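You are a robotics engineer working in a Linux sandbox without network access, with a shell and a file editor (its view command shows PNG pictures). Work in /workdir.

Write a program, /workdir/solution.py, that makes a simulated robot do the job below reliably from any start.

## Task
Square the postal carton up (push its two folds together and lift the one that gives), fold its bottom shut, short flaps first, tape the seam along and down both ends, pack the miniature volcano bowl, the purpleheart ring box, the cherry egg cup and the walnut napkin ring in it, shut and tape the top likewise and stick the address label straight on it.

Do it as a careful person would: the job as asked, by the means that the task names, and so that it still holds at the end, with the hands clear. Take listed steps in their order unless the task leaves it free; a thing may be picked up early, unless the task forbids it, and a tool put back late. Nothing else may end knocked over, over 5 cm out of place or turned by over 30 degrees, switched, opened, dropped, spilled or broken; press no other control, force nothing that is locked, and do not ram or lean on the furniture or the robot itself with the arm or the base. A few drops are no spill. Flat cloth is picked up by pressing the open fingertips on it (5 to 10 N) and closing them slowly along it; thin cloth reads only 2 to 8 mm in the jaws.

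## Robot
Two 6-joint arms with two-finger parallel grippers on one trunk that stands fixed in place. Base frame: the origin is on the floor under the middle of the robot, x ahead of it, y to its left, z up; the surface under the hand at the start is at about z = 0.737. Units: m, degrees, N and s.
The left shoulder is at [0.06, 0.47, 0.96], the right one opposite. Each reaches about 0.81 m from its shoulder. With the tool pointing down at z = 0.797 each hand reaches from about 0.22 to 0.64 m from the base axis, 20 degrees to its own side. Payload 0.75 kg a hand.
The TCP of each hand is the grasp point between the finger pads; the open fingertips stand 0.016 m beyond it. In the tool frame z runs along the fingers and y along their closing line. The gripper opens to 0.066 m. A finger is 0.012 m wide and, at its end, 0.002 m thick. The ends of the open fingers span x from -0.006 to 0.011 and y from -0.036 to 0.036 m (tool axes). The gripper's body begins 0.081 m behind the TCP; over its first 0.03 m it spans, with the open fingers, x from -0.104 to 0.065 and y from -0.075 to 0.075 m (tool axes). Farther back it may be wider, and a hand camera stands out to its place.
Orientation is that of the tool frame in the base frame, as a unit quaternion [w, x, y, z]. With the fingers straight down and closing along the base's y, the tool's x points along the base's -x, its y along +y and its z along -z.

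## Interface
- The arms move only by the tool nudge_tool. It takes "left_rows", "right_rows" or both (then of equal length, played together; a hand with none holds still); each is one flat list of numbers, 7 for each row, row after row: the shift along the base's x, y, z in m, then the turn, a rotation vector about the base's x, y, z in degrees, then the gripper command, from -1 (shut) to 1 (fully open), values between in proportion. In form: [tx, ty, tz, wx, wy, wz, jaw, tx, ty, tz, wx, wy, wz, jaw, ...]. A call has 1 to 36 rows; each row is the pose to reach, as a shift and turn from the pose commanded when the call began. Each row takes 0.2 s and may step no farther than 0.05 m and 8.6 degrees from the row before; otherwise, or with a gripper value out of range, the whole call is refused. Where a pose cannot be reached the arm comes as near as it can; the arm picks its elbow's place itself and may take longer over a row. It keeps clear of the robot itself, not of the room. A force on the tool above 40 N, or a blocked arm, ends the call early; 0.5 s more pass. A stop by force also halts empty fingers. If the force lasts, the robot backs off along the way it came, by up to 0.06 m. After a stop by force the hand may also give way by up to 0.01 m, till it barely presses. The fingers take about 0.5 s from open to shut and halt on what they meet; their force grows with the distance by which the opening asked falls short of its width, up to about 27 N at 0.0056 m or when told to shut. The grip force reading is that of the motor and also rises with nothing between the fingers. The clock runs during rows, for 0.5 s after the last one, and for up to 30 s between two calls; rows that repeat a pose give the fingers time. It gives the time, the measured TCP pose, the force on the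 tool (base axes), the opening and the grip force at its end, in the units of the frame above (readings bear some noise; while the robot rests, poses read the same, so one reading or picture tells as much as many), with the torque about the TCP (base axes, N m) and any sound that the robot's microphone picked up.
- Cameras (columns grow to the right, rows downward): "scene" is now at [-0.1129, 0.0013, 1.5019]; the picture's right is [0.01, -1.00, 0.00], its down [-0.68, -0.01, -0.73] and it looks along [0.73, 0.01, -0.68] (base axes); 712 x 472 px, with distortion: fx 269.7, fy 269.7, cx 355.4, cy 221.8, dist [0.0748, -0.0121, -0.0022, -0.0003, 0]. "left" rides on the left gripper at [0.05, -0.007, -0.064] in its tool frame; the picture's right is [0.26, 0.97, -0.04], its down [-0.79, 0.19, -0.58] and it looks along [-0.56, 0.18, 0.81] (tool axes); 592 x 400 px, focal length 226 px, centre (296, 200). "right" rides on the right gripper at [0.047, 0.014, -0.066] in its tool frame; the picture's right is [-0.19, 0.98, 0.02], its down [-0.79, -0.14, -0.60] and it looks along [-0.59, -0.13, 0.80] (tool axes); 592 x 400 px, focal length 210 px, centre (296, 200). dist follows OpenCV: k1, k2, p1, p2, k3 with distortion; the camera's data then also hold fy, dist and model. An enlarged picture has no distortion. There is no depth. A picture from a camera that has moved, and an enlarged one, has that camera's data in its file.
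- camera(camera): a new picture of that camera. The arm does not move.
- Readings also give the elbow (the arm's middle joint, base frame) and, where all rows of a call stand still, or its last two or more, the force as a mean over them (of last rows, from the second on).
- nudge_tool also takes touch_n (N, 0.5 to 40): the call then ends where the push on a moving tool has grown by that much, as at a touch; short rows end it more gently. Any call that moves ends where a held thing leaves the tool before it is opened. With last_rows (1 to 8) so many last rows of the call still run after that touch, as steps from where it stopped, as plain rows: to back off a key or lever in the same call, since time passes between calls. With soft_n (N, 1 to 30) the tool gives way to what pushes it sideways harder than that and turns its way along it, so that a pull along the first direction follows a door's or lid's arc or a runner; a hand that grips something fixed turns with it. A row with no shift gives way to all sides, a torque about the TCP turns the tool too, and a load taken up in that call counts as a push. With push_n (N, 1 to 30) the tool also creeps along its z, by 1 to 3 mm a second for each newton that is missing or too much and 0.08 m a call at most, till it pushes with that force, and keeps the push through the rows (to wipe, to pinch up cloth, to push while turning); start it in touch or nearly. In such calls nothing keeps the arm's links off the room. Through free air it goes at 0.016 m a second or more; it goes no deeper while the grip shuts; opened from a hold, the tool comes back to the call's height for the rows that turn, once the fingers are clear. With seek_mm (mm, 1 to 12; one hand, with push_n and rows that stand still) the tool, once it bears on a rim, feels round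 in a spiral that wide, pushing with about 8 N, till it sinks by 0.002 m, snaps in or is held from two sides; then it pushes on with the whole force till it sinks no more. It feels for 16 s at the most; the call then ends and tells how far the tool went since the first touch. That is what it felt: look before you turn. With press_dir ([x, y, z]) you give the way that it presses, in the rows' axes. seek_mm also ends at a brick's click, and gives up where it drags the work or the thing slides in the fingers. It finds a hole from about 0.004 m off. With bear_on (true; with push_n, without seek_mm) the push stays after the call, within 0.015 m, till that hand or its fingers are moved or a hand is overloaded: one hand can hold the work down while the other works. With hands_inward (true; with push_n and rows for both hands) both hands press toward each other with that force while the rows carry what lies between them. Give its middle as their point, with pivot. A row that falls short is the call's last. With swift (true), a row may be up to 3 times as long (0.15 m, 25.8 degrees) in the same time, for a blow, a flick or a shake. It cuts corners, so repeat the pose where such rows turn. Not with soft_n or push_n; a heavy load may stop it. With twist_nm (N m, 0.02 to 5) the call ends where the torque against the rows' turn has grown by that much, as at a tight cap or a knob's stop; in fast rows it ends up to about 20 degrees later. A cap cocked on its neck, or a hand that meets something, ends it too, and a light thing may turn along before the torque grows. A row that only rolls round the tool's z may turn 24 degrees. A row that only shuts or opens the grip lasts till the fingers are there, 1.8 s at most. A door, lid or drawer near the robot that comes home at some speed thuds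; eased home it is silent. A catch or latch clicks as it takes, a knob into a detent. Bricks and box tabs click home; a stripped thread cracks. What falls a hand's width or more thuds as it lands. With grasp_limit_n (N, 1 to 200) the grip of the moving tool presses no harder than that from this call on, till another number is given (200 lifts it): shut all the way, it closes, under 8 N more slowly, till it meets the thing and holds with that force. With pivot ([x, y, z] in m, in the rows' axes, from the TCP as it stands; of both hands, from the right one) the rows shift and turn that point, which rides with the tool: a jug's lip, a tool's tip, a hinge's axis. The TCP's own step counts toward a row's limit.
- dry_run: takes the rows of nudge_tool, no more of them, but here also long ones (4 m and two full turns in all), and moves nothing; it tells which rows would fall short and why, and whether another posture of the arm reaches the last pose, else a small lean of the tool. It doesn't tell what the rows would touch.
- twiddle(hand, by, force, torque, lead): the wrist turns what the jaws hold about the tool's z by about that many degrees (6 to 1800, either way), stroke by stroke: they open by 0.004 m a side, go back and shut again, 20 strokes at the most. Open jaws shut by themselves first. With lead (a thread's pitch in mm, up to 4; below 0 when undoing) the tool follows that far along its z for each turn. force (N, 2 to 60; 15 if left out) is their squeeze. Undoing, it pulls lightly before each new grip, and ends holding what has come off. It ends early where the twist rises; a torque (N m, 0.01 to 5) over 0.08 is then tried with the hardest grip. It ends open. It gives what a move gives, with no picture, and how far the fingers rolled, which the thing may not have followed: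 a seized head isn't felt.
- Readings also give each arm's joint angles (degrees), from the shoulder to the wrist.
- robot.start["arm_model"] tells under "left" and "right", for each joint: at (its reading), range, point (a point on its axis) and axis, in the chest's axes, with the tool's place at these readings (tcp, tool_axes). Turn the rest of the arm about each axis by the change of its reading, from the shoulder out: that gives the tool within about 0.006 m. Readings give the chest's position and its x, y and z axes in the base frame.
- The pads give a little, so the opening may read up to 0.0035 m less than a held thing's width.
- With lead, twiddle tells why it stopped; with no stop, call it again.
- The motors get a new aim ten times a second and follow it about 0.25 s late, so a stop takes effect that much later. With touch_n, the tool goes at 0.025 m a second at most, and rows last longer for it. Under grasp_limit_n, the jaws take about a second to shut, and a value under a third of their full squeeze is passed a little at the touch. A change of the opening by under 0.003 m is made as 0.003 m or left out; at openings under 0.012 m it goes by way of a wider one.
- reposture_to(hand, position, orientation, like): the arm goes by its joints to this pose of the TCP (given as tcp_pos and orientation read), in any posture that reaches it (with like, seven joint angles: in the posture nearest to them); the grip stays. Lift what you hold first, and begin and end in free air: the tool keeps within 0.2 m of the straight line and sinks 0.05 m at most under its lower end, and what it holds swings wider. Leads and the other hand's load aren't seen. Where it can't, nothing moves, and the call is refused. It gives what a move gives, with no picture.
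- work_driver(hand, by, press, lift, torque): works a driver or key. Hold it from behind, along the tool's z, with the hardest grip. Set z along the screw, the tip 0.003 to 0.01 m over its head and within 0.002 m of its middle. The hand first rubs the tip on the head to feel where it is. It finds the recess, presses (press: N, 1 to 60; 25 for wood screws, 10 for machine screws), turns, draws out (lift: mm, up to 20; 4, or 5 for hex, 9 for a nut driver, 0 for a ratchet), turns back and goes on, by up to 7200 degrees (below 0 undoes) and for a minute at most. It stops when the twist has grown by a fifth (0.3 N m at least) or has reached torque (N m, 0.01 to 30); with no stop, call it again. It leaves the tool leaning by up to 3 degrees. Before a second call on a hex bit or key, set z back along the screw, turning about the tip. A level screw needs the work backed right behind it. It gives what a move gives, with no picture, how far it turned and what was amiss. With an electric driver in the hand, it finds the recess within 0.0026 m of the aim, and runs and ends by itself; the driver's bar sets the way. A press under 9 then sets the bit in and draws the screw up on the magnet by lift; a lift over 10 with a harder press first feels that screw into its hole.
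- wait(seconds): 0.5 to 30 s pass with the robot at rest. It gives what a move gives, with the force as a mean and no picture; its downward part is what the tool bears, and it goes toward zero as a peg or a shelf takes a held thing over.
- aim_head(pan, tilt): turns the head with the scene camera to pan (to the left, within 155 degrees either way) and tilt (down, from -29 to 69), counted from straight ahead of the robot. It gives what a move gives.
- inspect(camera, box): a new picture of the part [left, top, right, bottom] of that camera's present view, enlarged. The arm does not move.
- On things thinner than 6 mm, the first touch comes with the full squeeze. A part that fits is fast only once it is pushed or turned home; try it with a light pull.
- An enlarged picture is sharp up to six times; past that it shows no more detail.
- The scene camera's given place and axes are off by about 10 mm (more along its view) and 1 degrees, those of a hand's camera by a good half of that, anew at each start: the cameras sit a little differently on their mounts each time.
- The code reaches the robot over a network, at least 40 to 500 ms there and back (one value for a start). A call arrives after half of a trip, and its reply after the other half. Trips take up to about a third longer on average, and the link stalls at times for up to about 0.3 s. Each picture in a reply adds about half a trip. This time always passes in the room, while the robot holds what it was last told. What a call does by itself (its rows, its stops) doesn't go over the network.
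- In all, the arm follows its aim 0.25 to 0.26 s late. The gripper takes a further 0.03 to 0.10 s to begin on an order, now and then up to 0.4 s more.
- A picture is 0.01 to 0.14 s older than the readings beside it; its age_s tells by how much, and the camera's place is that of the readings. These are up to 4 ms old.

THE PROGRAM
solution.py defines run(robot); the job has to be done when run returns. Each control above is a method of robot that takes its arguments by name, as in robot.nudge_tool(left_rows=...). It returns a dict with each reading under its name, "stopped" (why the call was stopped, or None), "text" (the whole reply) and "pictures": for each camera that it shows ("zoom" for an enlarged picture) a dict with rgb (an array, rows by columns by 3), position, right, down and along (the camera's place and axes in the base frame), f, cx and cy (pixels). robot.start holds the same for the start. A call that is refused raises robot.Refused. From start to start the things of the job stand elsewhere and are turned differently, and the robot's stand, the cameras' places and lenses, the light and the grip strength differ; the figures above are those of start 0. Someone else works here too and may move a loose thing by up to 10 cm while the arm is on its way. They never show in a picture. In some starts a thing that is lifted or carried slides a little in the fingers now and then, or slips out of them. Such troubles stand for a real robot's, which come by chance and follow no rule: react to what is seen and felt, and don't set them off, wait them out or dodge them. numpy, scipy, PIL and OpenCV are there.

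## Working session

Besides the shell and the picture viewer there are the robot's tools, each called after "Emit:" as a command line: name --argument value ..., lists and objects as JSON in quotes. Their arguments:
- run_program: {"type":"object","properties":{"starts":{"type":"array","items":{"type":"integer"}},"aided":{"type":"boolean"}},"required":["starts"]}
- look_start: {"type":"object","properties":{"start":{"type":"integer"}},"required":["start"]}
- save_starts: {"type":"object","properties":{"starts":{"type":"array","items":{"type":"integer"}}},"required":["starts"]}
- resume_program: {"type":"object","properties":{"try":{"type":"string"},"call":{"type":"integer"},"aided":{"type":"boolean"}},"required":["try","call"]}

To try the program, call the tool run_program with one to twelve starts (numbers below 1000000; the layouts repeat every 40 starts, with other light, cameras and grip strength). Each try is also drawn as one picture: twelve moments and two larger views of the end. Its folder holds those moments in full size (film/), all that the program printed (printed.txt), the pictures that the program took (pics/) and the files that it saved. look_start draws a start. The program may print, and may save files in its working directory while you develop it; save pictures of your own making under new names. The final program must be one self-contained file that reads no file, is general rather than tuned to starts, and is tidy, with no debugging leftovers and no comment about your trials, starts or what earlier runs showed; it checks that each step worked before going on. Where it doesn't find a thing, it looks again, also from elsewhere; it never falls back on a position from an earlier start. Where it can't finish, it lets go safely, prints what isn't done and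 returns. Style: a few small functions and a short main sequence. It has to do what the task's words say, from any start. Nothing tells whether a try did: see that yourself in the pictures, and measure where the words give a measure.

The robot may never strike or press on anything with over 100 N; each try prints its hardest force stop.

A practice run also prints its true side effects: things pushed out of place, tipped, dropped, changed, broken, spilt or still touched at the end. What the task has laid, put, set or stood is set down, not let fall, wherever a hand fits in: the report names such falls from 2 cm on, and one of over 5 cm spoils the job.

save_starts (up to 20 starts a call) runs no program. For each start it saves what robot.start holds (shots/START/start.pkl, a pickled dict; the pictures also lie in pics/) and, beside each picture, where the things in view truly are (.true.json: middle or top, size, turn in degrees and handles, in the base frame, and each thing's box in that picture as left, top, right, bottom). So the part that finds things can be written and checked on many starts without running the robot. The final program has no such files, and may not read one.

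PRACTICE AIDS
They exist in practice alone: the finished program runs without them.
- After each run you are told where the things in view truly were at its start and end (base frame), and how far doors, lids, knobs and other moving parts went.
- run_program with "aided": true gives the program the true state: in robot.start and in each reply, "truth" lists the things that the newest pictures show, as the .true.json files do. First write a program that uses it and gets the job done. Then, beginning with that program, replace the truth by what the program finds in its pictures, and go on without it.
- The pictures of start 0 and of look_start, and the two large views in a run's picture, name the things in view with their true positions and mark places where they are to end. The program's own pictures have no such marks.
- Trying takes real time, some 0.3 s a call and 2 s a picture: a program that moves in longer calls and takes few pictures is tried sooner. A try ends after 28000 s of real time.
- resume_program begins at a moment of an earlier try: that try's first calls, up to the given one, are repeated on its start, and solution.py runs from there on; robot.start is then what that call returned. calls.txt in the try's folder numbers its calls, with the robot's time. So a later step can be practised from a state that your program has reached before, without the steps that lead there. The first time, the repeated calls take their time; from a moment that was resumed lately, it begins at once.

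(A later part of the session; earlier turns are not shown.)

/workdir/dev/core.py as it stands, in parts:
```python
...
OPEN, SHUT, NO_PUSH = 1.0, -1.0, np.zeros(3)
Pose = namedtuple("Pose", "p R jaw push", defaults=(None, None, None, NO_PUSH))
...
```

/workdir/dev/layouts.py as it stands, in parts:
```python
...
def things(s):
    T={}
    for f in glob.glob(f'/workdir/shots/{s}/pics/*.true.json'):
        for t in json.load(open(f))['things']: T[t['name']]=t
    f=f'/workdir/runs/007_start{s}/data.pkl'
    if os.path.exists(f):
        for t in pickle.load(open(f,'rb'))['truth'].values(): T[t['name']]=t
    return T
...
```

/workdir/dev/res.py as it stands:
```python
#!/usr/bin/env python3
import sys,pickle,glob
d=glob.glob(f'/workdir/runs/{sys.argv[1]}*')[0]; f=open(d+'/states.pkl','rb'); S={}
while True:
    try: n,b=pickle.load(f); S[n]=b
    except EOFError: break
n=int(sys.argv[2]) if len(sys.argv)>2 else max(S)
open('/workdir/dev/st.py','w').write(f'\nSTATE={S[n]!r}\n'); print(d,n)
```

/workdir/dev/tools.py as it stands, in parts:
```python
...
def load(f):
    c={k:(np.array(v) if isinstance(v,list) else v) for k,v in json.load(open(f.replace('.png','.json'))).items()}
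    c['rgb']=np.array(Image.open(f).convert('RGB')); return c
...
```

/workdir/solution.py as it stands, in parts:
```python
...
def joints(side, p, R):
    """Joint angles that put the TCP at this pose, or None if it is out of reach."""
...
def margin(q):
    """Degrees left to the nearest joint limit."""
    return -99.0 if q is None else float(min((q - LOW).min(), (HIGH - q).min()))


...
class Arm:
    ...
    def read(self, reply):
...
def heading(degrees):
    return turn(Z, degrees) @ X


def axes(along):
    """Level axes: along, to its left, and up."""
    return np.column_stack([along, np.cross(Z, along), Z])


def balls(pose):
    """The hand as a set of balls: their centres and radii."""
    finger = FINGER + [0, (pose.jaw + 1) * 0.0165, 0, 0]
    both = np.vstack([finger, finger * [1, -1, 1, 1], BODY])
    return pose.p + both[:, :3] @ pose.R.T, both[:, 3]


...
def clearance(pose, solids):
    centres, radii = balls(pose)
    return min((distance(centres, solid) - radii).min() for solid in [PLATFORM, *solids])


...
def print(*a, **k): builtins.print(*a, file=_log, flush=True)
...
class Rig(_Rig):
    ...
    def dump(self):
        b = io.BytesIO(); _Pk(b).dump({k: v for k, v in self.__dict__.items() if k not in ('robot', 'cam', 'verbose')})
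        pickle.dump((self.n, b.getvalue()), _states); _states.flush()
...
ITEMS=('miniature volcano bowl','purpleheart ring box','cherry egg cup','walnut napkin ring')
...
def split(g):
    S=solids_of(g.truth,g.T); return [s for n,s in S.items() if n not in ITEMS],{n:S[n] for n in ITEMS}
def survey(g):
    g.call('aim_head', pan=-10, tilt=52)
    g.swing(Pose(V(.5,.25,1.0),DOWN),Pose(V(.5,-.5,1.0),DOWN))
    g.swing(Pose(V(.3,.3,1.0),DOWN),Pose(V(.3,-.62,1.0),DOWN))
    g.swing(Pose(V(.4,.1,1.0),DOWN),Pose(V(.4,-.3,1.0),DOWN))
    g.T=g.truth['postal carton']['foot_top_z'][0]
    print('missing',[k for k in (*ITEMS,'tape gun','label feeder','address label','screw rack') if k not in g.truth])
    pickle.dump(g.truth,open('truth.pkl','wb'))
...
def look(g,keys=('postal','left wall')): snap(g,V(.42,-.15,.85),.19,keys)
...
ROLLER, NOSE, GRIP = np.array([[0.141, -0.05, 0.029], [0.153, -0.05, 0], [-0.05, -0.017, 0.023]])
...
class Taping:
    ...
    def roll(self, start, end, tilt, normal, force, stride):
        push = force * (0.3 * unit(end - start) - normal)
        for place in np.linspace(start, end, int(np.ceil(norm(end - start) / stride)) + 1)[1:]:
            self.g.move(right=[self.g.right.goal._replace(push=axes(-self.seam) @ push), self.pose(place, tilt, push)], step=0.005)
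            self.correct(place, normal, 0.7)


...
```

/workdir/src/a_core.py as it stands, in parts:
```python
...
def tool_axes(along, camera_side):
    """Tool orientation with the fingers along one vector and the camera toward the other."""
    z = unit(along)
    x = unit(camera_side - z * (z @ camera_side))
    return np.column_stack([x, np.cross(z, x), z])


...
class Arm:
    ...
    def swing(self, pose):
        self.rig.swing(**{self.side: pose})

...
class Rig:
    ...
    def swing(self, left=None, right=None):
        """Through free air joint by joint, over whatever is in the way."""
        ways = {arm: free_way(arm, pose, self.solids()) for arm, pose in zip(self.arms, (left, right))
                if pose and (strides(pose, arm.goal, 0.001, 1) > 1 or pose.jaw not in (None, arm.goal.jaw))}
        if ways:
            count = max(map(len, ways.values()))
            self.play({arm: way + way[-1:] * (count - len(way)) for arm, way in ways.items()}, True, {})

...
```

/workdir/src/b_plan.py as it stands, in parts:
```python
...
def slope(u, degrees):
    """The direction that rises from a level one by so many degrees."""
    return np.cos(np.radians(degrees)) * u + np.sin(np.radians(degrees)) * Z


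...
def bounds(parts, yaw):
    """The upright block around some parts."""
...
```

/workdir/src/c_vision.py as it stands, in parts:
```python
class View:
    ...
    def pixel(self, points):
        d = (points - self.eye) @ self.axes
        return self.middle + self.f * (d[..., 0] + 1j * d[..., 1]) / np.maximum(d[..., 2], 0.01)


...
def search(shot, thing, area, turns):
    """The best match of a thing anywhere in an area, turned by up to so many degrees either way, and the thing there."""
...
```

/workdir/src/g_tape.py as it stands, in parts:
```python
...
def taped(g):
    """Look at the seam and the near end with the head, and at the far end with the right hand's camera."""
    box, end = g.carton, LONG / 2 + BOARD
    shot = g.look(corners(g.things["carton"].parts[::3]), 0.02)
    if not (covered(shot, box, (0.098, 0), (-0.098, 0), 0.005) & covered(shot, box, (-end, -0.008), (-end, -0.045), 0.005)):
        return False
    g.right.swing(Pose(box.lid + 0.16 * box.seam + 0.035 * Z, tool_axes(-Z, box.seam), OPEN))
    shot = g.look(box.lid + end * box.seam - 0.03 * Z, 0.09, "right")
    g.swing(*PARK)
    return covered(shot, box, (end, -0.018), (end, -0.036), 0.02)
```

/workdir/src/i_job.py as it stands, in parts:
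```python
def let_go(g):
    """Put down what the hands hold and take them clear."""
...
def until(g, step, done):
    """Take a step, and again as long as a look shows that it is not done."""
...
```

```bash
cd /workdir && cat > dev/hooks.py <<'E'

import io, json, pickle, traceback, types, time
_calls = open('calls.pkl', 'wb'); _log = open('log.txt', 'w'); _states = open('states.pkl', 'wb')
np.set_printoptions(precision=4, suppress=True, linewidth=200)
STATE = None; STOP = 99; NOTES = True
def log(*a, **k): print(*a, file=_log, flush=True, **k)
def V(*a): return np.array(a, float)
def fmt(v): return ' '.join(f'{x:.0f}' for x in v)
class _Pk(pickle.Pickler):
    def persistent_id(self, o):
        if isinstance(o, Rig): return '_G'
        return o.__name__ if isinstance(o, (type, types.FunctionType)) and globals().get(o.__name__) is o else None
class _Un(pickle.Unpickler):
    def persistent_load(self, k): return globals()[k]
def _name(n):
    for k in (*ITEMS, 'tape gun'):
        if n.endswith(k) and 'goal' not in n: return k
    return n.replace('postal carton ', '').replace('address ', '')
_Worker = Worker
class Worker(_Worker):
    def __init__(self, robot):
        globals()['_G'] = self; self.truth = {}; self.n = 0; self.clock = 0
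        if STATE: self.robot = robot; self.__dict__.update(_Un(io.BytesIO(STATE)).load())
        else: self.robot = robot; self.take(robot.start); super().__init__(robot)
        pickle.dump(dict({k: v for k, v in robot.start.items() if k != 'pictures'}, n=self.n if STATE else 0), open('start.pkl', 'wb'))
    def take(self, r):
        tr = r.get("truth") or []
        for t in (tr['things'] if isinstance(tr, dict) else tr): t['n'] = self.n; self.truth[_name(t['name'])] = t
    def call(self, name, **kw):
        self.n += 1
        try: r = super().call(name, **kw)
        except self.robot.Refused as e: log('  ! refused', self.n, name, str(e)[:150]); pickle.dump(('refused', kw, {}), _calls); raise
        self.take(r); self.clock = r.get('clock', self.clock)
        pickle.dump((name, kw, {k: v for k, v in r.items() if k != 'pictures'}), _calls); _calls.flush()
        if name not in ('inspect', 'camera'):
            extra = [l.split('; the commanded')[0][:130] for l in r['text'].split('\n') if l and not l.startswith(('left_', 'right_', 'left joints', 'right joints', 'chest', 'head', 'clock', 'stops so far'))]
            for l in extra: log(f'<{l[7:]}>', end=' ') if l.startswith('heard') else log('  !', self.n, l)
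        return r
    def play(self, poses, free, options):
        for a in poses:
            q = a.q; worst = 99; sing = 99
            for P in poses[a]:
                q2 = joints(a.side, P.p, P.R); worst = min(worst, margin(q2)); q = q if q2 is None else q2; sing = min(sing, abs(q[5]))
            if worst < 1 or sing < 8: log('  !! limit', self.n + 1, a.side, round(worst), 'sing', round(sing), fmt(q), where())
        return super().play(poses, free, options)
def where():
    return '/'.join(f'{f.name}:{f.lineno}' for f in traceback.extract_stack() if f.name not in ('<module>', 'run', 'until', 'move', 'swing', 'play', 'where', 'go', 'approach', 'nudge_tool', 'call'))[-40:]
def true_carton(g):
    T = {k: t for k, t in g.truth.items() if t['n'] == g.n}
    if 'postal carton' not in T: return None
    t = T['postal carton']; W = [T[k] for k in ('left wall', 'right wall', 'back wall') if k in T]
    c = (V(*t['centre']) + V(*T['back wall']['centre'])) / 2 if 'back wall' in T else None
    return c, t, (180 - W[0]['now'] if 'back' in W[0]['name'] else W[0]['now']) if W else -1, ' '.join(sorted(''.join(w[0] for w in k.split()[:2][::-1]) + f"{v['now']:.0f}" for k, v in T.items() if k.endswith('flap') and abs(v['now']) > 2))
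def seen(g, name, thing, match):
    s = f'  {g.n} {name} {match:.2f} {fmt(V(*thing.place[:2]) * 1000)} {fmt(thing.place[2:3] if name != "carton" else thing.place[2:])}'
    if name == 'carton':
        tc = true_carton(g)
        if tc: s += f" | e {fmt((thing.place[:2] - tc[0][:2]) * 1000) if tc[0] is not None else '?'} yaw {tc[1]['yaw']:.0f} tilt {tc[1]['tilt']} a {tc[2]:.0f} {tc[3]}"
    else:
        t = g.truth.get('label' if 'label' in name else name)
        if t and t['n'] == g.n: s += f" | e {fmt((V(*thing.place[:2]) - t['centre'][:2]) * 1000)} yaw {t.get('yaw', 0):.0f}" + (f" TILT {t['tilt']}" if t.get('tilt') else '')
        if name in ITEMS and match > .45 and (not t or t['n'] != g.n or norm(V(*thing.place[:2]) - t['centre'][:2]) < .004): return
    log(s)
def note(g, text, key='carton'):
    if not NOTES: return log(f'  {g.n} {text}')
    P = {'carton': V(.41, -.13, .84), 'label': g.left.tip}.get(key)
    if P is None: P = min((a.tip for a in g.arms), key=lambda p: p[2])
    g.look(P, .22 if key in ('carton', 'tape gun') else .12); s = ''
    if key == 'carton':
        tc = true_carton(g)
        if tc: s = f"{fmt(V(*tc[1]['centre']) * 1000)} yaw {tc[1]['yaw']:.0f} tilt {tc[1]['tilt']} a {tc[2]:.0f} {tc[3]}"
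    elif key in g.truth and g.truth[key]['n'] == g.n:
        t = g.truth[key]; s = f"{fmt(V(*t['centre']) * 1000)} yaw {t.get('yaw', 0):.0f} tilt {t.get('tilt')} z {fmt((V(*t['foot_top_z']) - g.table) * 1000)} tip {fmt((P - g.table * Z) * 1000)}"
    log(f'  {g.n} {text}:', s, *(f"| {a.side[0]} {fmt((a.p - a.goal.p) * 1000)} F {fmt(a.force)} g {a.gap * 1000:.0f}" for a, p in zip(g.arms, PARK) if norm(a.p - p.p) > .05))
def gun_true(g, guess):
    t = g.truth['tape gun']; c = V(*t['centre']); h = V(*t['handles'][0]) - c
    def res(w):
        R = Rot.from_rotvec(w).as_matrix() @ guess
        return np.r_[(R @ V(-.093, -.018, 0) - h) / .0006, (np.degrees(np.arccos(np.clip(R[2, 2], -1, 1))) - t['tilt']) / .4, (np.abs(R[2]) @ V(.307, .125, .058) - np.diff(t['foot_top_z'])) / .001, np.cross(R[:,1],g.right.R[:,1]) * 40]
    return c, Rot.from_rotvec(min((least_squares(res, g.right.R[:,1]*k + 1e-3) for k in (-.7,0,.7)),key=lambda r:r.cost).x).as_matrix() @ guess
def note_gun(t, match, error):
    g = t.g; gun = t.gun(t.error); r = gun.p + gun.R @ ROLLER; B = axes(-g.carton.seam); s = f'  {g.n} {match:.2f}'
    if error is not t.error: s += f' held {fmt((t.held.p + t.held.R @ ROLLER) * 1000)} rot {fmt(error[3:])}'
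    if g.truth.get('tape gun', {}).get('n') == g.n:
        c, G = gun_true(g, g.right.R @ HELD.R); true = c + G @ (ROLLER - .029 * Z); tc = true_carton(g); s += f' e {fmt((r - true) @ B * 1000)}'
        F = [v['centre'] for k, v in g.truth.items() if k.endswith('flap') and k.split()[0] in ('front', 'back') and v['centre'][2] > g.carton.lid[2] - .02 and v['n'] == g.n]
        if len(F) == 2 and error is t.error:
            lid = np.mean(F, 0) + .002 * Z; Bt = axes(-heading((tc[1]['yaw'] + 90) % 180 - 90)) if tc else B
            s += f' box {fmt((g.carton.lid - lid) @ B * 1000)} TRUE {fmt((true - lid) @ Bt * 1000)}'
    log(s, end=' ' if error is t.error else '\n')
def begin(g, step):
    log(f'== {g.k} {step.__name__} #{g.attempt} call {g.n} t {g.clock:.0f} cpu {time.process_time():.0f}')
    b = io.BytesIO(); _Pk(b).dump({k: v for k, v in g.__dict__.items() if k not in ('robot', 'truth')})
    pickle.dump((g.n, b.getvalue()), _states); _states.flush()
def run(robot):
    g = Worker(robot)
    try:
        if not STATE:
            survey(g); g.k = 0
            if 'postal carton' in g.truth: log('table e', round(1000 * (g.table - g.truth['postal carton']['foot_top_z'][0]), 1))
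        for g.k in range(g.k, min(STOP, len(JOB))): until(g, *JOB[g.k][1:])
        g.k += 1; begin(g, run); log('DONE')
    except Exception:
        log('ABORT', traceback.format_exc()[-350:]); let_go(g)
E
cat > dev/b.sh <<'E'
#!/bin/bash
# usage: b.sh [STOP] [RUN CALL]   (dev build)   |  b.sh final
cd /workdir
if [ "$1" == final ]; then cat src/?_*.py | grep -v '# dbg$' > solution.py
else cat src/?_*.py dev/hooks.py > solution.py; echo "STOP = ${1:-99}" >> solution.py
 [ -n "$2" ] && { dev/res.py $2 $3; cat dev/st.py >> solution.py; }
fi
python3 -m py_compile solution.py
E
chmod +x dev/b.sh
cat > dev/mock2.py <<'E'
import sys,os,pickle,json,glob,numpy as np
sys.path.insert(0,'/workdir/dev'); from layouts import things
s=sys.argv[1]; os.makedirs(f'/tmp/m{s}',exist_ok=True); os.chdir(f'/tmp/m{s}')
exec(compile(''.join(open(f).read() for f in sorted(glob.glob('/workdir/src/?_*.py'))+['/workdir/dev/hooks.py']),'/workdir/solution.py','exec'))
T={_name(k):v for k,v in things(s).items()}
for f in glob.glob(f'/workdir/runs/*_start{s}/truth.pkl'):
    for t in pickle.load(open(f,'rb')).values(): T.setdefault(_name(t['name']),t)
miss=[k for k in('postal carton','tape gun','label','screw rack',*ITEMS) if k not in T]
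if miss: print(s,'missing',miss); sys.exit()
class Refused(Exception): pass
class Mock:
    Refused=Refused
    def __init__(m):
        m.start=pickle.load(open(f'/workdir/shots/{s}/start.pkl','rb')); m.r=dict(m.start,text='',stopped=None); m.r['pictures']=dict(m.r['pictures'],zoom=dict(m.r['pictures']['scene'],rgb=np.zeros((20,30,3),np.uint8)))
    def nudge_tool(m,**k):
        L=sys._getframe(3).f_locals; g=_G; W=[f.name for f in traceback.extract_stack()]
        f=sys._getframe(); skip=[]
        while f: skip+=[f.f_locals['name']] if f.f_code.co_name in('pick','put') else []; f=f.f_back
        if 'swing' not in W: skip+=['carton']+['tape gun']*('tape' in W)+['label feeder']*('take_label' in W)
        for a,P in L['rows'].items():
            q=a.q; worst=(9,''); S={n:[t.solid] if n in (*ITEMS,'carton') else [bounds([p],t.place[2]) for p in t.parts] for n,t in g.things.items() if n not in skip}; S['back']=[TABLE_BACK]
            for x,_ in P[:L['count']]:
                q2=joints(a.side,x.p,x.R)
                if q2 is not None and abs(q2-q).max()>45: log('  !! jump',a.side,fmt(q),'->',fmt(q2),where())
                q=q if q2 is None else q2
                worst=min(worst,(clearance(x,[])-1e-6,'platform'),*((clearance(x,v),n) for n,v in S.items()))
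            if worst[0]<.004: log('  !! near',a.side,worst[1],round(worst[0]*1000),where())
            m.r.update({a.side+'_tcp_pos':x.p,a.side+'_orientation':np.roll(Rot.from_matrix(x.R).as_quat(),1),a.side+'_joint angles':q,a.side+'_finger_gap':max(.04,(x.jaw+1)*.033),a.side+'_contact_force':V(0,0,20*(balls(x)[0][:,2].min()<g.table+.002))})
        return dict(m.r)
    def __getattr__(m,n): return lambda **k: dict(m.r)
def see(g,name,guesses=None):
    g.table=T['postal carton']['foot_top_z'][0]; G=guesses or [g.things[name]]
    t=G[-2] if len(G)==5 else G[-1] if len(G)==3 else G[0]
    if name not in g.things:
        r=T[{'carton':'postal carton','label feeder':'label'}.get(name,name)]; c=V(*r['centre']); yaw=r.get('yaw',0)+90*(name=='label feeder')
        if name=='carton': c=c+.075*heading(yaw)
        if name=='screw rack': yaw+=90
        t=t._replace(place=(*c[:2],yaw,*t.place[3:]),table=g.table)
    g.things[name]=t; return t
Worker.see=see; Worker.look_closely=lambda g,name,G:(1,G[0]); NOTES=False
def sight_fingertips(g,arm,point,f=sight_fingertips):
    try: f(g,arm,point)
    except ValueError: pass
    return g.head,g.head.pixel(arm.tip),arm.tip
fit=lambda shot,model,guess,*a,**k:(1,np.array(guess,float)); covered=lambda *a:True; seen=lambda *a:0
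if len(sys.argv)>2: STOP=int(sys.argv[2])
run(Mock()); os.system(f"echo '#' {s}; grep -E '!!|FAILED|Error|ABORT|line |  (shift|place|in|label yaw|stand) ' log.txt | cut -c1-150 | uniq | head -40")
E
dev/b.sh; export OMP_NUM_THREADS=1; time python3 dev/mock2.py 23; grep == /tmp/m23/log.txt | tail -3
```

```text
# 23
  place 461 -161 -92 -> 360 -220 -90 bench 400 -125 746
  place 360 -220 -90 -> 360 -220 -90 bench 400 -125 746
  stand ease 1.0
ABORT olution.py", line 187, in swing
  File "/workdir/solution.py", line 333, in free_way
== 2 fold_short_flaps #0 call 94 t 0 cpu 4
== 3 fold_long_flaps #0 call 101 t 0 cpu 5
== 4 tape #0 call 108 t 0 cpu 5
real	0m6.114s
user	0m5.727s
sys	0m0.133s
```

```bash
cd /workdir && tail -12 /tmp/m23/log.txt
```

```text
  160 1.00 miss 0 0 -0 lag -0 0 -0 fix -0 0 -0
  162 1.00 miss -0 -0 -0 lag -0 0 -0 fix -0 0 0
  164 1.00 miss -0 0 0 lag -0 0 -0 fix -0 0 0
  166 1.00 miss -0 -0 0 lag -0 0 -0 fix -0 0 -0
  176 gun back
ABORT olution.py", line 187, in swing
    ways = {arm: free_way(arm, pose, self.solids()) for arm, pose in zip(self.arms, (left, right))
                 ~~~~~~~~^^^^^^^^^^^^^^^^^^^^^^^^^^
  File "/workdir/solution.py", line 333, in free_way
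    raise Failed(f"a place is out of the {arm.side} arm's reach")
Failed: a place is out of the right arm's reach
```

```bash
cd /workdir && cat > dev/sub.py <<'E'
import glob
def sub(a,b):
    hits=[f for f in glob.glob('/workdir/src/?_*.py')+['/workdir/dev/hooks.py','/workdir/dev/mock2.py'] if a in open(f).read()]
    assert len(hits)==1 and open(hits[0]).read().count(a)==1,(hits,a[:80])
    s=open(hits[0]).read(); open(hits[0],'w').write(s.replace(a,b))
def put(head,text):
    """replace the top-level or method definition that starts with head"""
    import re
    hits=[f for f in glob.glob('/workdir/src/?_*.py') if '\n'+head in open(f).read()]; assert len(hits)==1,(hits,head)
    s=open(hits[0]).read(); i=s.index('\n'+head)+1; ind=len(head)-len(head.lstrip())
    m=re.search(r'\n+(?= {0,%d}[^ \n])'%ind,s[i:]); j=i+m.start() if m else len(s.rstrip('\n'))
    open(hits[0],'w').write(s[:i]+text.strip('\n')+s[j:] if text else s[:i].rstrip('\n')+s[j:])
E
export PYTHONPATH=/workdir/dev OMP_NUM_THREADS=1; python3 - <<'E'
from sub import *
sub('''    g.right.swing(Pose(box.lid + 0.16 * box.seam + 0.035 * Z, tool_axes(-Z, box.seam), OPEN))''','''    side = heading(box.yaw - 35)
    g.right.swing(Pose(box.lid + end * box.seam + 0.055 * side + 0.04 * Z, tool_axes(slope(box.left, -78), side), OPEN))''')
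E
time (seq 0 29 | xargs -P2 -n1 python3 dev/mock2.py > /tmp/all.txt 2>&1); grep -vE "^  (in|stand|place)" /tmp/all.txt | head -120
```

```text
Traceback (most recent call last):
  File "/workdir/dev/mock2.py", line 2, in <module>
    sys.path.insert(0,'/workdir/dev'); from layouts import things
                                       ^^^^^^^^^^^^^^^^^^^^^^^^^^
  File "/workdir/dev/layouts.py", line 1, in <module>
    import pickle,json,glob,os,numpy as np,cv2
ModuleNotFoundError: No module named 'cv2'
Traceback (most recent call last):
  File "/workdir/dev/mock2.py", line 2, in <module>
    sys.path.insert(0,'/workdir/dev'); from layouts import things
                                       ^^^^^^^^^^^^^^^^^^^^^^^^^^
  File "/workdir/dev/layouts.py", line 1, in <module>
    import pickle,json,glob,os,numpy as np,cv2
ModuleNotFoundError: No module named 'cv2'
Traceback (most recent call last):
  File "/workdir/dev/mock2.py", line 2, in <module>
    sys.path.insert(0,'/workdir/dev'); from layouts import things
                                       ^^^^^^^^^^^^^^^^^^^^^^^^^^
  File "/workdir/dev/layouts.py", line 1, in <module>
    import pickle,json,glob,os,numpy as np,cv2
ModuleNotFoundError: No module named 'cv2'
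Traceback (most recent call last):
  File "/workdir/dev/mock2.py", line 2, in <module>
    sys.path.insert(0,'/workdir/dev'); from layouts import things
                                       ^^^^^^^^^^^^^^^^^^^^^^^^^^
  File "/workdir/dev/layouts.py", line 1, in <module>
    import pickle,json,glob,os,numpy as np,cv2
ModuleNotFoundError: No module named 'cv2'
Traceback (most recent call last):
  File "/workdir/dev/mock2.py", line 2, in <module>
    sys.path.insert(0,'/workdir/dev'); from layouts import things
                                       ^^^^^^^^^^^^^^^^^^^^^^^^^^
  File "/workdir/dev/layouts.py", line 1, in <module>
    import pickle,json,glob,os,numpy as np,cv2
ModuleNotFoundError: No module named 'cv2'
Traceback (most recent call last):
  File "/workdir/dev/mock2.py", line 2, in <module>
    sys.path.insert(0,'/workdir/dev'); from layouts import things
                                       ^^^^^^^^^^^^^^^^^^^^^^^^^^
  File "/workdir/dev/layouts.py", line 1, in <module>
    import pickle,json,glob,os,numpy as np,cv2
ModuleNotFoundError: No module named 'cv2'
Traceback (most recent call last):
  File "/workdir/dev/mock2.py", line 2, in <module>
    sys.path.insert(0,'/workdir/dev'); from layouts import things
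                                       ^^^^^^^^^^^^^^^^^^^^^^^^^^
  File "/workdir/dev/layouts.py", line 1, in <module>
    import pickle,json,glob,os,numpy as np,cv2
ModuleNotFoundError: No module named 'cv2'
Traceback (most recent call last):
  File "/workdir/dev/mock2.py", line 2, in <module>
    sys.path.insert(0,'/workdir/dev'); from layouts import things
                                       ^^^^^^^^^^^^^^^^^^^^^^^^^^
  File "/workdir/dev/layouts.py", line 1, in <module>
    import pickle,json,glob,os,numpy as np,cv2
ModuleNotFoundError: No module named 'cv2'
Traceback (most recent call last):
  File "/workdir/dev/mock2.py", line 2, in <module>
    sys.path.insert(0,'/workdir/dev'); from layouts import things
                                       ^^^^^^^^^^^^^^^^^^^^^^^^^^
  File "/workdir/dev/layouts.py", line 1, in <module>
    import pickle,json,glob,os,numpy as np,cv2
ModuleNotFoundError: No module named 'cv2'
Traceback (most recent call last):
  File "/workdir/dev/mock2.py", line 2, in <module>
    sys.path.insert(0,'/workdir/dev'); from layouts import things
                                       ^^^^^^^^^^^^^^^^^^^^^^^^^^
  File "/workdir/dev/layouts.py", line 1, in <module>
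    import pickle,json,glob,os,numpy as np,cv2
ModuleNotFoundError: No module named 'cv2'
Traceback (most recent call last):
  File "/workdir/dev/mock2.py", line 2, in <module>
    sys.path.insert(0,'/workdir/dev'); from layouts import things
                                       ^^^^^^^^^^^^^^^^^^^^^^^^^^
  File "/workdir/dev/layouts.py", line 1, in <module>
    import pickle,json,glob,os,numpy as np,cv2
ModuleNotFoundError: No module named 'cv2'
Traceback (most recent call last):
  File "/workdir/dev/mock2.py", line 2, in <module>
    sys.path.insert(0,'/workdir/dev'); from layouts import things
                                       ^^^^^^^^^^^^^^^^^^^^^^^^^^
  File "/workdir/dev/layouts.py", line 1, in <module>
    import pickle,json,glob,os,numpy as np,cv2
ModuleNotFoundError: No module named 'cv2'
Traceback (most recent call last):
  File "/workdir/dev/mock2.py", line 2, in <module>
    sys.path.insert(0,'/workdir/dev'); from layouts import things
                                       ^^^^^^^^^^^^^^^^^^^^^^^^^^
  File "/workdir/dev/layouts.py", line 1, in <module>
    import pickle,json,glob,os,numpy as np,cv2
ModuleNotFoundError: No module named 'cv2'
Traceback (most recent call last):
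  File "/workdir/dev/mock2.py", line 2, in <module>
    sys.path.insert(0,'/workdir/dev'); from layouts import things
                                       ^^^^^^^^^^^^^^^^^^^^^^^^^^
  File "/workdir/dev/layouts.py", line 1, in <module>
    import pickle,json,glob,os,numpy as np,cv2
ModuleNotFoundError: No module named 'cv2'
Traceback (most recent call last):
  File "/workdir/dev/mock2.py", line 2, in <module>
    sys.path.insert(0,'/workdir/dev'); from layouts import things
                                       ^^^^^^^^^^^^^^^^^^^^^^^^^^
  File "/workdir/dev/layouts.py", line 1, in <module>
    import pickle,json,glob,os,numpy as np,cv2
ModuleNotFoundError: No module named 'cv2'
Traceback (most recent call last):
  File "/workdir/dev/mock2.py", line 2, in <module>
    sys.path.insert(0,'/workdir/dev'); from layouts import things
                                       ^^^^^^^^^^^^^^^^^^^^^^^^^^
  File "/workdir/dev/layouts.py", line 1, in <module>
    import pickle,json,glob,os,numpy as np,cv2
ModuleNotFoundError: No module named 'cv2'
Traceback (most recent call last):
  File "/workdir/dev/mock2.py", line 2, in <module>
    sys.path.insert(0,'/workdir/dev'); from layouts import things
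                                       ^^^^^^^^^^^^^^^^^^^^^^^^^^
  File "/workdir/dev/layouts.py", line 1, in <module>
    import pickle,json,glob,os,numpy as np,cv2
ModuleNotFoundError: No module named 'cv2'
Traceback (most recent call last):
real	0m1.449s
user	0m2.368s
sys	0m0.300s
```

```bash
cd /workdir; export OMP_NUM_THREADS=1; time (seq 0 29 | xargs -P2 -n1 python3 dev/mock2.py > /tmp/all.txt 2>&1); grep -vE "^  (in|stand|place)" /tmp/all.txt | head -70
```

```text
# 1
  shift napkin ring left 425 111 742 -> 440 180 742 0 -13 -11 -10 -8 -7 ease 100 85 -1.00
  shift ring box left 323 156 742 -> 460 260 742 40 -59 -49 -47 -47 -28 ease 100 76 -1.00
  shift volcano bowl left 301 241 742 -> 300 120 742 -80 38 48 48 48 50 ease 100 100 -1.00
  shift egg cup left 391 230 742 -> 300 120 742 0 -2 17 48 48 50 ease 100 100 -1.00
  shift napkin ring left 440 180 742 -> 300 120 742 0 17 48 48 48 50 ease 78 100 -1.00
  shift ring box left 460 260 742 -> 300 120 742 0 -2 17 48 48 50 ease 76 100 -1.00
  label yaw 0 0.8
# 0
  shift napkin ring left 294 -45 737 -> 300 200 737 0 -29 -29 -27 -27 -25 ease 100 100 -1.00
  shift ring box left 351 88 737 -> 340 260 737 0 -21 -20 -19 -19 -17 ease 76 100 -1.00
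  shift volcano bowl left 357 158 737 -> 400 180 737 60 -41 -40 -28 -6 -5 ease 100 100 -1.00
  shift napkin ring left 300 200 737 -> 300 120 737 0 42 48 48 48 50 ease 100 100 -1.00
  shift volcano bowl left 400 180 737 -> 300 120 737 0 38 48 48 48 50 ease 100 100 -1.00
  shift ring box left 340 260 737 -> 300 120 737 0 17 48 48 48 50 ease 100 100 -1.00
  shift egg cup left 471 107 737 -> 300 120 737 0 17 48 48 48 50 ease 100 100 -1.00
  label yaw -5 0.75
# 2
  shift egg cup left 319 107 732 -> 420 200 732 0 -17 -16 -15 -15 -14 ease 100 89 -1.00
  shift ring box left 287 197 732 -> 460 260 732 40 -22 -22 -20 -19 -18 ease 90 96 -1.00
  shift volcano bowl left 380 93 732 -> 300 240 732 -20 -70 -67 -55 -33 -31 ease 100 62 -0.97
  !! near left label feeder -1 tip_over:1075
  shift napkin ring left 352 182 732 -> 300 120 732 0 42 48 48 48 50 ease 100 100 -1.00
  shift volcano bowl left 300 240 732 -> 300 120 732 0 38 48 48 48 50 ease 100 100 -1.00
  shift egg cup left 420 200 732 -> 300 120 732 0 42 48 48 48 50 ease 81 100 -1.00
  shift ring box left 460 260 732 -> 300 120 732 0 42 48 48 48 50 ease 100 100 -1.00
  label yaw 5 0.75
# 3
  shift napkin ring left 384 -13 742 -> 480 120 742 0 -41 -18 -16 -16 -15 ease 82 72 -1.00
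  shift ring box left 481 22 742 -> 300 200 742 0 -134 -134 -80 -72 -70 ease 100 70 -0.97
  !! near left label feeder 3 tip_over:1075
  shift volcano bowl left 326 137 742 -> 300 120 742 -60 17 48 48 48 50 ease 75 100 -1.00
  shift ring box left 300 200 742 -> 300 120 742 0 -2 17 48 48 50 ease 80 100 -1.00
  shift egg cup left 405 125 742 -> 300 120 742 0 -2 17 48 48 50 ease 100 100 -1.00
  shift napkin ring left 480 120 742 -> 300 120 742 0 17 48 48 48 50 ease 72 100 -1.00
  label yaw -15 0.65
# 4
  shift napkin ring left 312 -8 741 -> 300 120 741 0 -15 -15 -15 -14 -13 ease 100 100 -1.00
  shift volcano bowl left 427 125 741 -> 300 120 741 -20 38 48 48 48 50 ease 93 100 -1.00
  shift ring box left 455 48 741 -> 300 120 741 0 4 17 48 48 50 ease 95 100 -1.00
  shift egg cup left 503 149 741 -> 300 120 741 0 -2 17 48 48 50 ease 74 100 -1.00
  label yaw 0 0.8
# 5
  shift ring box left 402 139 732 -> 300 260 732 20 -84 -70 -59 -46 -43 ease 100 77 -1.00
  !! near right tape gun 3 square_up:973/push_folds:898
  !! near right tape gun 2 uare_up:973/push_folds:901/feel_down:355
  !! near right tape gun 1 uare_up:973/push_folds:901/feel_down:355
  !! near right tape gun 1 square_up:973/push_folds:903
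  shift napkin ring left 358 233 732 -> 300 120 732 0 42 48 48 48 50 ease 100 100 -1.00
  shift ring box left 300 260 732 -> 300 120 732 0 42 48 48 48 50 ease 100 100 -1.00
  shift volcano bowl left 499 179 732 -> 300 120 732 -20 38 48 48 48 50 ease 74 78 -0.87
  shift egg cup left 471 268 732 -> 300 120 732 0 42 48 48 48 50 ease 100 100 -1.00
  label yaw 0 0.8
# 6
  shift egg cup left 481 3 742 -> 480 180 742 0 -23 -18 -18 -18 -18 ease 94 100 -0.97
  shift ring box left 394 30 742 -> 300 140 742 0 -19 -19 -18 -16 -14 ease 100 100 -1.00
  shift ring box left 300 140 742 -> 300 120 742 0 -27 -2 48 48 50 ease 100 100 -1.00
  shift volcano bowl left 376 147 742 -> 300 120 742 80 38 48 48 48 50 ease 100 100 -1.00
  shift napkin ring left 478 109 742 -> 300 120 742 0 17 48 48 48 50 ease 96 100 -1.00
  shift egg cup left 480 180 742 -> 300 120 742 0 -2 17 48 48 50 ease 100 100 -1.00
  label yaw 0 0.8
# 7
  shift napkin ring left 392 43 735 -> 420 100 735 0 -11 -10 -9 -8 -6 ease 100 100 -1.00
  shift volcano bowl left 461 34 735 -> 460 180 735 -20 -17 -15 -15 -15 -13 ease 76 100 -0.97
  shift egg cup left 355 146 735 -> 300 120 735 0 17 48 48 48 50 ease 100 100 -1.00
  shift napkin ring left 420 100 735 -> 300 120 735 0 42 48 48 48 50 ease 100 100 -1.00
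  shift volcano bowl left 460 180 735 -> 300 120 735 -20 38 48 48 48 50 ease 91 100 -1.00
  label yaw 0 0.8
# 8
  shift egg cup left 306 91 739 -> 300 260 739 -40 -61 -57 -53 -53 -39 ease 100 77 -1.00
real	2m46.847s
user	5m14.186s
sys	0m1.761s
```

```bash
cd /workdir && grep -vE "^  (in|stand|place|shift|label yaw)" /tmp/all.txt | tail -n +13 | tr '\n' '@' | sed -e 's/@#/ #/g' | tr '@' '\n' | head -60; grep -E "^  (in|stand|label yaw)" /tmp/all.txt | sort | uniq -c | sort -k2 | awk '{$1=$1};1' | tr '\n' ';'; grep -E "shift" /tmp/all.txt | grep -E "ease (-|[0-4]?[0-9] |[0-9]+ (-[0-9]+|[0-4]?[0-9]) -)"; dev/b.sh 4
```

```text
# 6 # 7 # 8
  !! near left label feeder -1 tip_over:1075 # 9
  !! near left label feeder -9 tip_over:1075
  !! near left label feeder -1 tip_over:1077 # 10
  !! near left ring box 3 tip_over:1075
12 missing ['tape gun', 'screw rack']
13 missing ['tape gun'] # 11 # 14
16 missing ['tape gun'] # 15
  !! near left egg cup 3 968/make_room:959/shift_item:778/put:745
  !! near left egg cup 2 968/make_room:959/shift_item:778/put:748
  !! near left label feeder -7 tip_over:1073
  !! near left label feeder -7 tip_over:1074
  !! near left label feeder 2 tip_over:1075
  !! near left label feeder -7 tip_over:1073
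  !! near left label feeder -7 tip_over:1074
  !! near left label feeder -12 tip_over:1075
  !! near left label feeder -7 tip_over:1077 # 18 # 17
  !! near left label feeder 3 tip_over:1075
20 missing ['postal carton', 'tape gun']
21 missing ['postal carton', 'tape gun']
22 missing ['tape gun', 'screw rack'] # 19 # 23
  !! near left label feeder 4 tip_over:1077
24 missing ['tape gun'] # 26
27 missing ['postal carton', 'tape gun'] # 25
29 missing ['tape gun'] # 28
  !! near left label feeder -2 pack_one:828/shift_item:777/pick:734
  !! near left label feeder 3 pack_one:828/shift_item:777/pick:737
8 in egg cup 12 33;12 in egg cup 12 34;1 in egg cup 12 35;2 in napkin ring 11 22;11 in napkin ring 11 23;8 in napkin ring 11 24;21 in ring box 8 5;5 in volcano bowl 8 31;12 in volcano bowl 8 32;4 in volcano bowl 8 33;1 label yaw -15 0.65;1 label yaw -5 0.75;16 label yaw 0 0.8;1 label yaw 15 0.65;2 label yaw 5 0.75;2 stand ease 0.79;1 stand ease 0.82;4 stand ease 0.84;2 stand ease 0.86;2 stand ease 0.92;1 stand ease 0.93;9 stand ease 1.0;  shift ring box left 372 152 741 -> 340 240 741 20 -143 -131 -126 -114 -103 ease 100 36 -1.00
  shift volcano bowl left 340 180 741 -> 320 120 741 -20 38 48 48 48 50 ease 39 74 -0.87
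  shift ring box left 340 240 741 -> 300 120 741 0 4 17 48 48 50 ease 43 100 -1.00
  shift ring box left 649 98 740 -> 300 120 740 40 4 17 48 48 50 ease -16 100 -0.87
```

Emit:
run_program --starts '[0,3,9,23]' --aided true

```text
start 0: the program ran to its end; ended at 354 s after 176 calls; force stops 0; side effects: none; picture: runs/079_start0/film.png
truly, at the start (base frame, m): postal carton middle [0.467, -0.113, 0.739], turned -94.0 degrees; miniature volcano bowl middle [0.357, 0.158, 0.747], turned 10.0 degrees; postal carton inside top [0.423, -0.11, 0.816], turned -94.0 degrees; purpleheart ring box middle [0.351, 0.088, 0.756], turned 14.0 degrees; cherry egg cup middle [0.471, 0.107, 0.757], turned 139.0 degrees; walnut napkin ring middle [0.294, -0.045, 0.753], turned 65.0 degrees; address label middle [0.606, 0.053, 0.812], turned -82.0 degrees; jaw screw middle [0.425, 0.255, 0.771], turned 157.0 degrees; jaw screw middle [0.467, 0.237, 0.771], turned 157.0 degrees; jaw screw middle [0.509, 0.219, 0.771], turned 157.0 degrees; postal carton back bottom flap middle [0.369, -0.257, 0.748], turned to 0.0 degrees (shut 90.0, open 0.0); screw rack middle [0.509, 0.219, 0.756], turned -113.0 degrees; postal carton front bottom flap middle [0.379, -0.107, 0.739], turned to 0.0 degrees (shut 90.0, open 0.0); red hex key middle [0.601, 0.18, 0.794], turned -113.0 degrees; jaw screw middle [0.551, 0.201, 0.771], turned 157.0 degrees; postal carton left bottom flap middle [0.384, -0.077, 0.745], turned to 0.0 degrees (shut 90.0, open 0.0)
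truly, at the end (base frame, m): postal carton middle [0.433, -0.07, 0.864], turned 162.0 degrees; miniature volcano bowl middle [0.357, 0.158, 0.747], turned 10.0 degrees; postal carton inside top [0.41, -0.143, 0.908], turned 162.0 degrees; purpleheart ring box middle [0.32, 0.303, 0.756], turned -4.0 degrees; cherry egg cup middle [0.471, 0.107, 0.757], turned 139.0 degrees; walnut napkin ring middle [0.306, 0.218, 0.753], turned 65.0 degrees; address label middle [0.606, 0.053, 0.812], turned -82.0 degrees; dovetail jaw middle [0.389, 0.498, 0.751], turned -13.0 degrees; dovetail jaw middle [0.344, 0.587, 0.751], turned 70.0 degrees; postal carton back bottom flap middle [0.39, -0.185, 0.937], turned to 52.9 degrees (shut 90.0, open 0.0); jaw screw middle [0.425, 0.255, 0.771], turned 157.0 degrees; postal carton back wall middle [0.381, -0.214, 0.864], turned to 92.6 degrees (shut 90.0, open 0.0); red tape gun middle [0.451, -0.449, 0.766], turned 5.0 degrees; postal carton left bottom flap middle [0.473, -0.161, 0.904], turned to 99.6 degrees (shut 90.0, open 0.0); jaw screw middle [0.467, 0.237, 0.771], turned 157.0 degrees; dovetail jaw middle [0.489, 0.602, 0.751], turned 145.0 degrees
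truly, parts that move: postal carton back bottom flap turns from 90 (shut) to 0 (open) degrees: 0 at the start, -7.3 to 90.6 on the way, 52.9 at the end; postal carton front bottom flap turns from 90 (shut) to 0 (open) degrees: 0 at the start, -1.1 to 90.6 on the way, 52.9 at the end; postal carton left bottom flap turns from 90 (shut) to 0 (open) degrees: 0 at the start, 0 to 156.1 on the way, 99.6 at the end; postal carton left wall turns from 90 (shut) to 0 (open) degrees: 2 at the start, 2 to 135 on the way, 87.4 at the end; postal carton left top flap turns from 90 (shut) to 0 (open) degrees: 0 at the start, 0 to 0 on the way, 0 at the end; postal carton front top flap turns from 90 (shut) to 0 (open) degrees: 0 at the start, -1 to 0.1 on the way, -0.3 at the end; postal carton back wall turns from 90 (shut) to 0 (open) degrees: 178 at the start, 45 to 178 on the way, 92.6 at the end; postal carton back top flap turns from 90 (shut) to 0 (open) degrees: 0 at the start, -0.1 to 2.2 on the way, 1.5 at the end

start 3: the program ran to its end; ended at 361 s after 201 calls; force stops 0; side effects: none; picture: runs/079_start3/film.png
truly, at the start (base frame, m): postal carton middle [0.425, -0.178, 0.744], turned -74.0 degrees; miniature volcano bowl middle [0.326, 0.137, 0.753], turned 116.0 degrees; postal carton inside top [0.382, -0.191, 0.821], turned -74.0 degrees; purpleheart ring box middle [0.481, 0.022, 0.762], turned -69.0 degrees; cherry egg cup middle [0.405, 0.125, 0.762], turned -72.0 degrees; walnut napkin ring middle [0.384, -0.013, 0.758], turned -74.0 degrees; address label middle [0.57, 0.014, 0.817], turned -90.0 degrees; postal carton back wall middle [0.467, -0.322, 0.753], turned to 178.0 degrees (shut 90.0, open 0.0); postal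 carton back bottom flap middle [0.382, -0.347, 0.753], turned to 0.0 degrees (shut 90.0, open 0.0); postal carton front bottom flap middle [0.339, -0.203, 0.744], turned to 0.0 degrees (shut 90.0, open 0.0); postal carton left wall middle [0.416, -0.149, 0.75], turned to 2.0 degrees (shut 90.0, open 0.0); postal carton left bottom flap middle [0.335, -0.173, 0.75], turned to 0.0 degrees (shut 90.0, open 0.0); jaw screw middle [0.365, 0.219, 0.776], turned 173.0 degrees; postal carton back top flap middle [0.552, -0.297, 0.753], turned to 0.0 degrees (shut 90.0, open 0.0); jaw screw middle [0.41, 0.213, 0.776], turned 173.0 degrees; postal carton front top flap middle [0.51, -0.153, 0.744], turned to 0.0 degrees (shut 90.0, open 0.0)
truly, at the end (base frame, m): postal carton middle [0.434, -0.059, 0.869], turned 159.0 degrees; miniature volcano bowl middle [0.326, 0.137, 0.753], turned 116.0 degrees; postal carton inside top [0.406, -0.13, 0.913], turned 159.0 degrees; purpleheart ring box middle [0.422, 0.065, 0.762], turned -74.0 degrees; cherry egg cup middle [0.405, 0.125, 0.762], turned -72.0 degrees; walnut napkin ring middle [0.5, 0.117, 0.758], turned -126.0 degrees; address label middle [0.57, 0.014, 0.817], turned -90.0 degrees; dovetail jaw middle [0.352, 0.503, 0.756], turned 111.0 degrees; dovetail jaw middle [0.357, 0.405, 0.756], turned 26.0 degrees; postal carton back bottom flap middle [0.385, -0.172, 0.942], turned to 52.7 degrees (shut 90.0, open 0.0); jaw screw middle [0.365, 0.219, 0.776], turned 173.0 degrees; red tape gun middle [0.384, -0.526, 0.771], turned 11.0 degrees; postal carton back wall middle [0.374, -0.2, 0.869], turned to 92.0 degrees (shut 90.0, open 0.0); jaw screw middle [0.41, 0.213, 0.776], turned 173.0 degrees; postal carton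 left bottom flap middle [0.468, -0.153, 0.912], turned to 95.3 degrees (shut 90.0, open 0.0); dovetail jaw middle [0.55, 0.529, 0.756], turned 60.0 degrees
truly, parts that move: postal carton back wall turns from 90 (shut) to 0 (open) degrees: 178 at the start, 45 to 178 on the way, 92 at the end; postal carton back bottom flap turns from 90 (shut) to 0 (open) degrees: 0 at the start, -6.9 to 90.5 on the way, 52.7 at the end; postal carton front bottom flap turns from 90 (shut) to 0 (open) degrees: 0 at the start, -1.4 to 90.5 on the way, 52.6 at the end; postal carton left wall turns from 90 (shut) to 0 (open) degrees: 2 at the start, 2 to 135 on the way, 88.1 at the end; postal carton left bottom flap turns from 90 (shut) to 0 (open) degrees: 0 at the start, 0 to 158.2 on the way, 95.3 at the end; postal carton back top flap turns from 90 (shut) to 0 (open) degrees: 0 at the start, 0 to 2.8 on the way, 1.9 at the end; postal carton front top flap turns from 90 (shut) to 0 (open) degrees: 0 at the start, -1.6 to 0.8 on the way, -0.7 at the end; postal carton left top flap turns from 90 (shut) to 0 (open) degrees: 0 at the start, 0 to 0 on the way, -0 at the end

start 9: the program ran to its end; ended at 225 s after 151 calls; force stops 0; side effects: none; picture: runs/079_start9/film.png
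truly, at the start (base frame, m): postal carton middle [0.43, -0.087, 0.744], turned -97.0 degrees; miniature volcano bowl middle [0.298, 0.219, 0.753], turned 89.0 degrees; postal carton inside top [0.386, -0.082, 0.821], turned -97.0 degrees; purpleheart ring box middle [0.454, 0.182, 0.765], turned -179.0 degrees; cherry egg cup middle [0.286, 0.027, 0.762], turned -4.0 degrees; walnut napkin ring middle [0.372, 0.061, 0.758], turned 10.0 degrees; address label middle [0.554, 0.099, 0.818], turned -90.0 degrees; jaw screw middle [0.381, 0.335, 0.777], turned 165.0 degrees; jaw screw middle [0.426, 0.323, 0.777], turned 165.0 degrees; jaw screw middle [0.47, 0.311, 0.777], turned 165.0 degrees; red hex key middle [0.566, 0.284, 0.8], turned -106.0 degrees; jaw screw middle [0.514, 0.299, 0.777], turned 165.0 degrees; screw rack middle [0.47, 0.311, 0.761], turned -105.0 degrees; label feeder middle [0.58, 0.099, 0.78], turned -90.0 degrees; postal carton left bottom flap middle [0.349, -0.047, 0.751], turned to 0.0 degrees (shut 90.0, open 0.0); postal carton front bottom flap middle [0.342, -0.076, 0.744], turned to 0.0 degrees (shut 90.0, open 0.0)
truly, at the end (base frame, m): postal carton middle [0.445, -0.113, 0.744], turned -94.0 degrees; miniature volcano bowl middle [0.298, 0.219, 0.753], turned 89.0 degrees; postal carton inside top [0.401, -0.11, 0.821], turned -94.0 degrees; purpleheart ring box middle [0.454, 0.182, 0.765], turned -179.0 degrees; cherry egg cup middle [0.286, 0.027, 0.762], turned -4.0 degrees; walnut napkin ring middle [0.441, 0.021, 0.758], turned 25.0 degrees; address label middle [0.554, 0.099, 0.818], turned -90.0 degrees; jaw screw middle [0.381, 0.335, 0.777], turned 165.0 degrees; dovetail jaw middle [0.299, 0.532, 0.756],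 turned 57.0 degrees; jaw screw middle [0.426, 0.323, 0.777], turned 165.0 degrees; dovetail jaw middle [0.333, 0.63, 0.756], turned 74.0 degrees; jaw screw middle [0.47, 0.311, 0.777], turned 165.0 degrees; screw rack middle [0.47, 0.311, 0.761], turned -105.0 degrees; red hex key middle [0.566, 0.284, 0.8], turned -106.0 degrees; dovetail jaw middle [0.44, 0.642, 0.756], turned 106.0 degrees; jaw screw middle [0.514, 0.299, 0.777], turned 165.0 degrees
truly, parts that move: postal carton left bottom flap turns from 90 (shut) to 0 (open) degrees: 0 at the start, -0.9 to 0 on the way, -0.9 at the end; postal carton front bottom flap turns from 90 (shut) to 0 (open) degrees: 0 at the start, 0 to 0 on the way, 0 at the end; postal carton left wall turns from 90 (shut) to 0 (open) degrees: 2 at the start, 2 to 2 on the way, 2 at the end; postal carton left top flap turns from 90 (shut) to 0 (open) degrees: 0 at the start, 0 to 0 on the way, 0 at the end; postal carton front top flap turns from 90 (shut) to 0 (open) degrees: 0 at the start, 0 to 0 on the way, 0 at the end; postal carton back wall turns from 90 (shut) to 0 (open) degrees: 178 at the start, 178 to 178 on the way, 178 at the end; postal carton back bottom flap turns from 90 (shut) to 0 (open) degrees: 0 at the start, 0 to 0 on the way, 0 at the end; postal carton back top flap turns from 90 (shut) to 0 (open) degrees: 0 at the start, 0 to 0 on the way, 0 at the end

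start 23: the program ran to its end; ended at 313 s after 190 calls; force stops 5, the hardest at 40 N; side effects: none; picture: runs/079_start23/film.png
truly, at the start (base frame, m): postal carton middle [0.464, -0.086, 0.748], turned -92.0 degrees; miniature volcano bowl middle [0.308, 0.203, 0.757], turned 6.0 degrees; postal carton inside top [0.42, -0.085, 0.825], turned -92.0 degrees; purpleheart ring box middle [0.367, 0.11, 0.767], turned -79.0 degrees; cherry egg cup middle [0.395, 0.184, 0.767], turned 90.0 degrees; walnut napkin ring middle [0.436, 0.104, 0.762], turned -62.0 degrees; address label middle [0.56, 0.132, 0.821], turned -82.0 degrees; jaw screw middle [0.415, 0.323, 0.78], turned 167.0 degrees; jaw screw middle [0.37, 0.333, 0.78], turned 167.0 degrees; red hex key middle [0.557, 0.29, 0.803], turned -103.0 degrees; jaw screw middle [0.459, 0.313, 0.78], turned 167.0 degrees; postal carton front bottom flap middle [0.376, -0.083, 0.748], turned to 0.0 degrees (shut 90.0, open 0.0); postal carton left bottom flap middle [0.381, -0.053, 0.754], turned to 0.0 degrees (shut 90.0, open 0.0); postal carton back bottom flap middle [0.37, -0.233, 0.757], turned to 0.0 degrees (shut 90.0, open 0.0); jaw screw middle [0.504, 0.302, 0.78], turned 167.0 degrees; screw rack middle [0.459, 0.313, 0.765], turned -103.0 degrees
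truly, at the end (base frame, m): postal carton middle [0.385, 0.088, 0.748], turned -92.0 degrees; miniature volcano bowl middle [0.324, 0.253, 0.757], turned -48.0 degrees; postal carton inside top [0.34, 0.089, 0.825], turned -92.0 degrees; purpleheart ring box middle [0.29, 0.226, 0.767], turned -78.0 degrees; cherry egg cup middle [0.398, 0.213, 0.767], turned 109.0 degrees; walnut napkin ring middle [0.443, 0.231, 0.762], turned -79.0 degrees; address label middle [0.56, 0.132, 0.822], turned -82.0 degrees; jaw screw middle [0.37, 0.333, 0.78], turned 167.0 degrees; dovetail jaw middle [0.396, 0.516, 0.76], turned -32.0 degrees; jaw screw middle [0.415, 0.323, 0.78], turned 167.0 degrees; jaw screw middle [0.459, 0.313, 0.78], turned 167.0 degrees; dovetail jaw middle [0.356, 0.635, 0.76], turned 125.0 degrees; screw rack middle [0.459, 0.313, 0.765], turned -103.0 degrees; red hex key middle [0.557, 0.29, 0.803], turned -103.0 degrees; jaw screw middle [0.504, 0.302, 0.78], turned 167.0 degrees; dovetail jaw middle [0.484, 0.588, 0.76], turned 119.0 degrees
truly, parts that move: postal carton front bottom flap turns from 90 (shut) to 0 (open) degrees: 0 at the start, 0 to 0 on the way, 0 at the end; postal carton left bottom flap turns from 90 (shut) to 0 (open) degrees: 0 at the start, 0 to 1.3 on the way, 1.2 at the end; postal carton back bottom flap turns from 90 (shut) to 0 (open) degrees: 0 at the start, 0 to 0.1 on the way, 0.1 at the end; postal carton left wall turns from 90 (shut) to 0 (open) degrees: 2 at the start, 2 to 89.6 on the way, 35.3 at the end; postal carton left top flap turns from 90 (shut) to 0 (open) degrees: 0 at the start, 0 to 1.6 on the way, 1.1 at the end; postal carton front top flap turns from 90 (shut) to 0 (open) degrees: 0 at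 the start, 0 to 0.1 on the way, 0.1 at the end; postal carton back wall turns from 90 (shut) to 0 (open) degrees: 178 at the start, 90.4 to 178 on the way, 144.7 at the end; postal carton back top flap turns from 90 (shut) to 0 (open) degrees: 0 at the start, 0 to 0.1 on the way, 0.1 at the end
```

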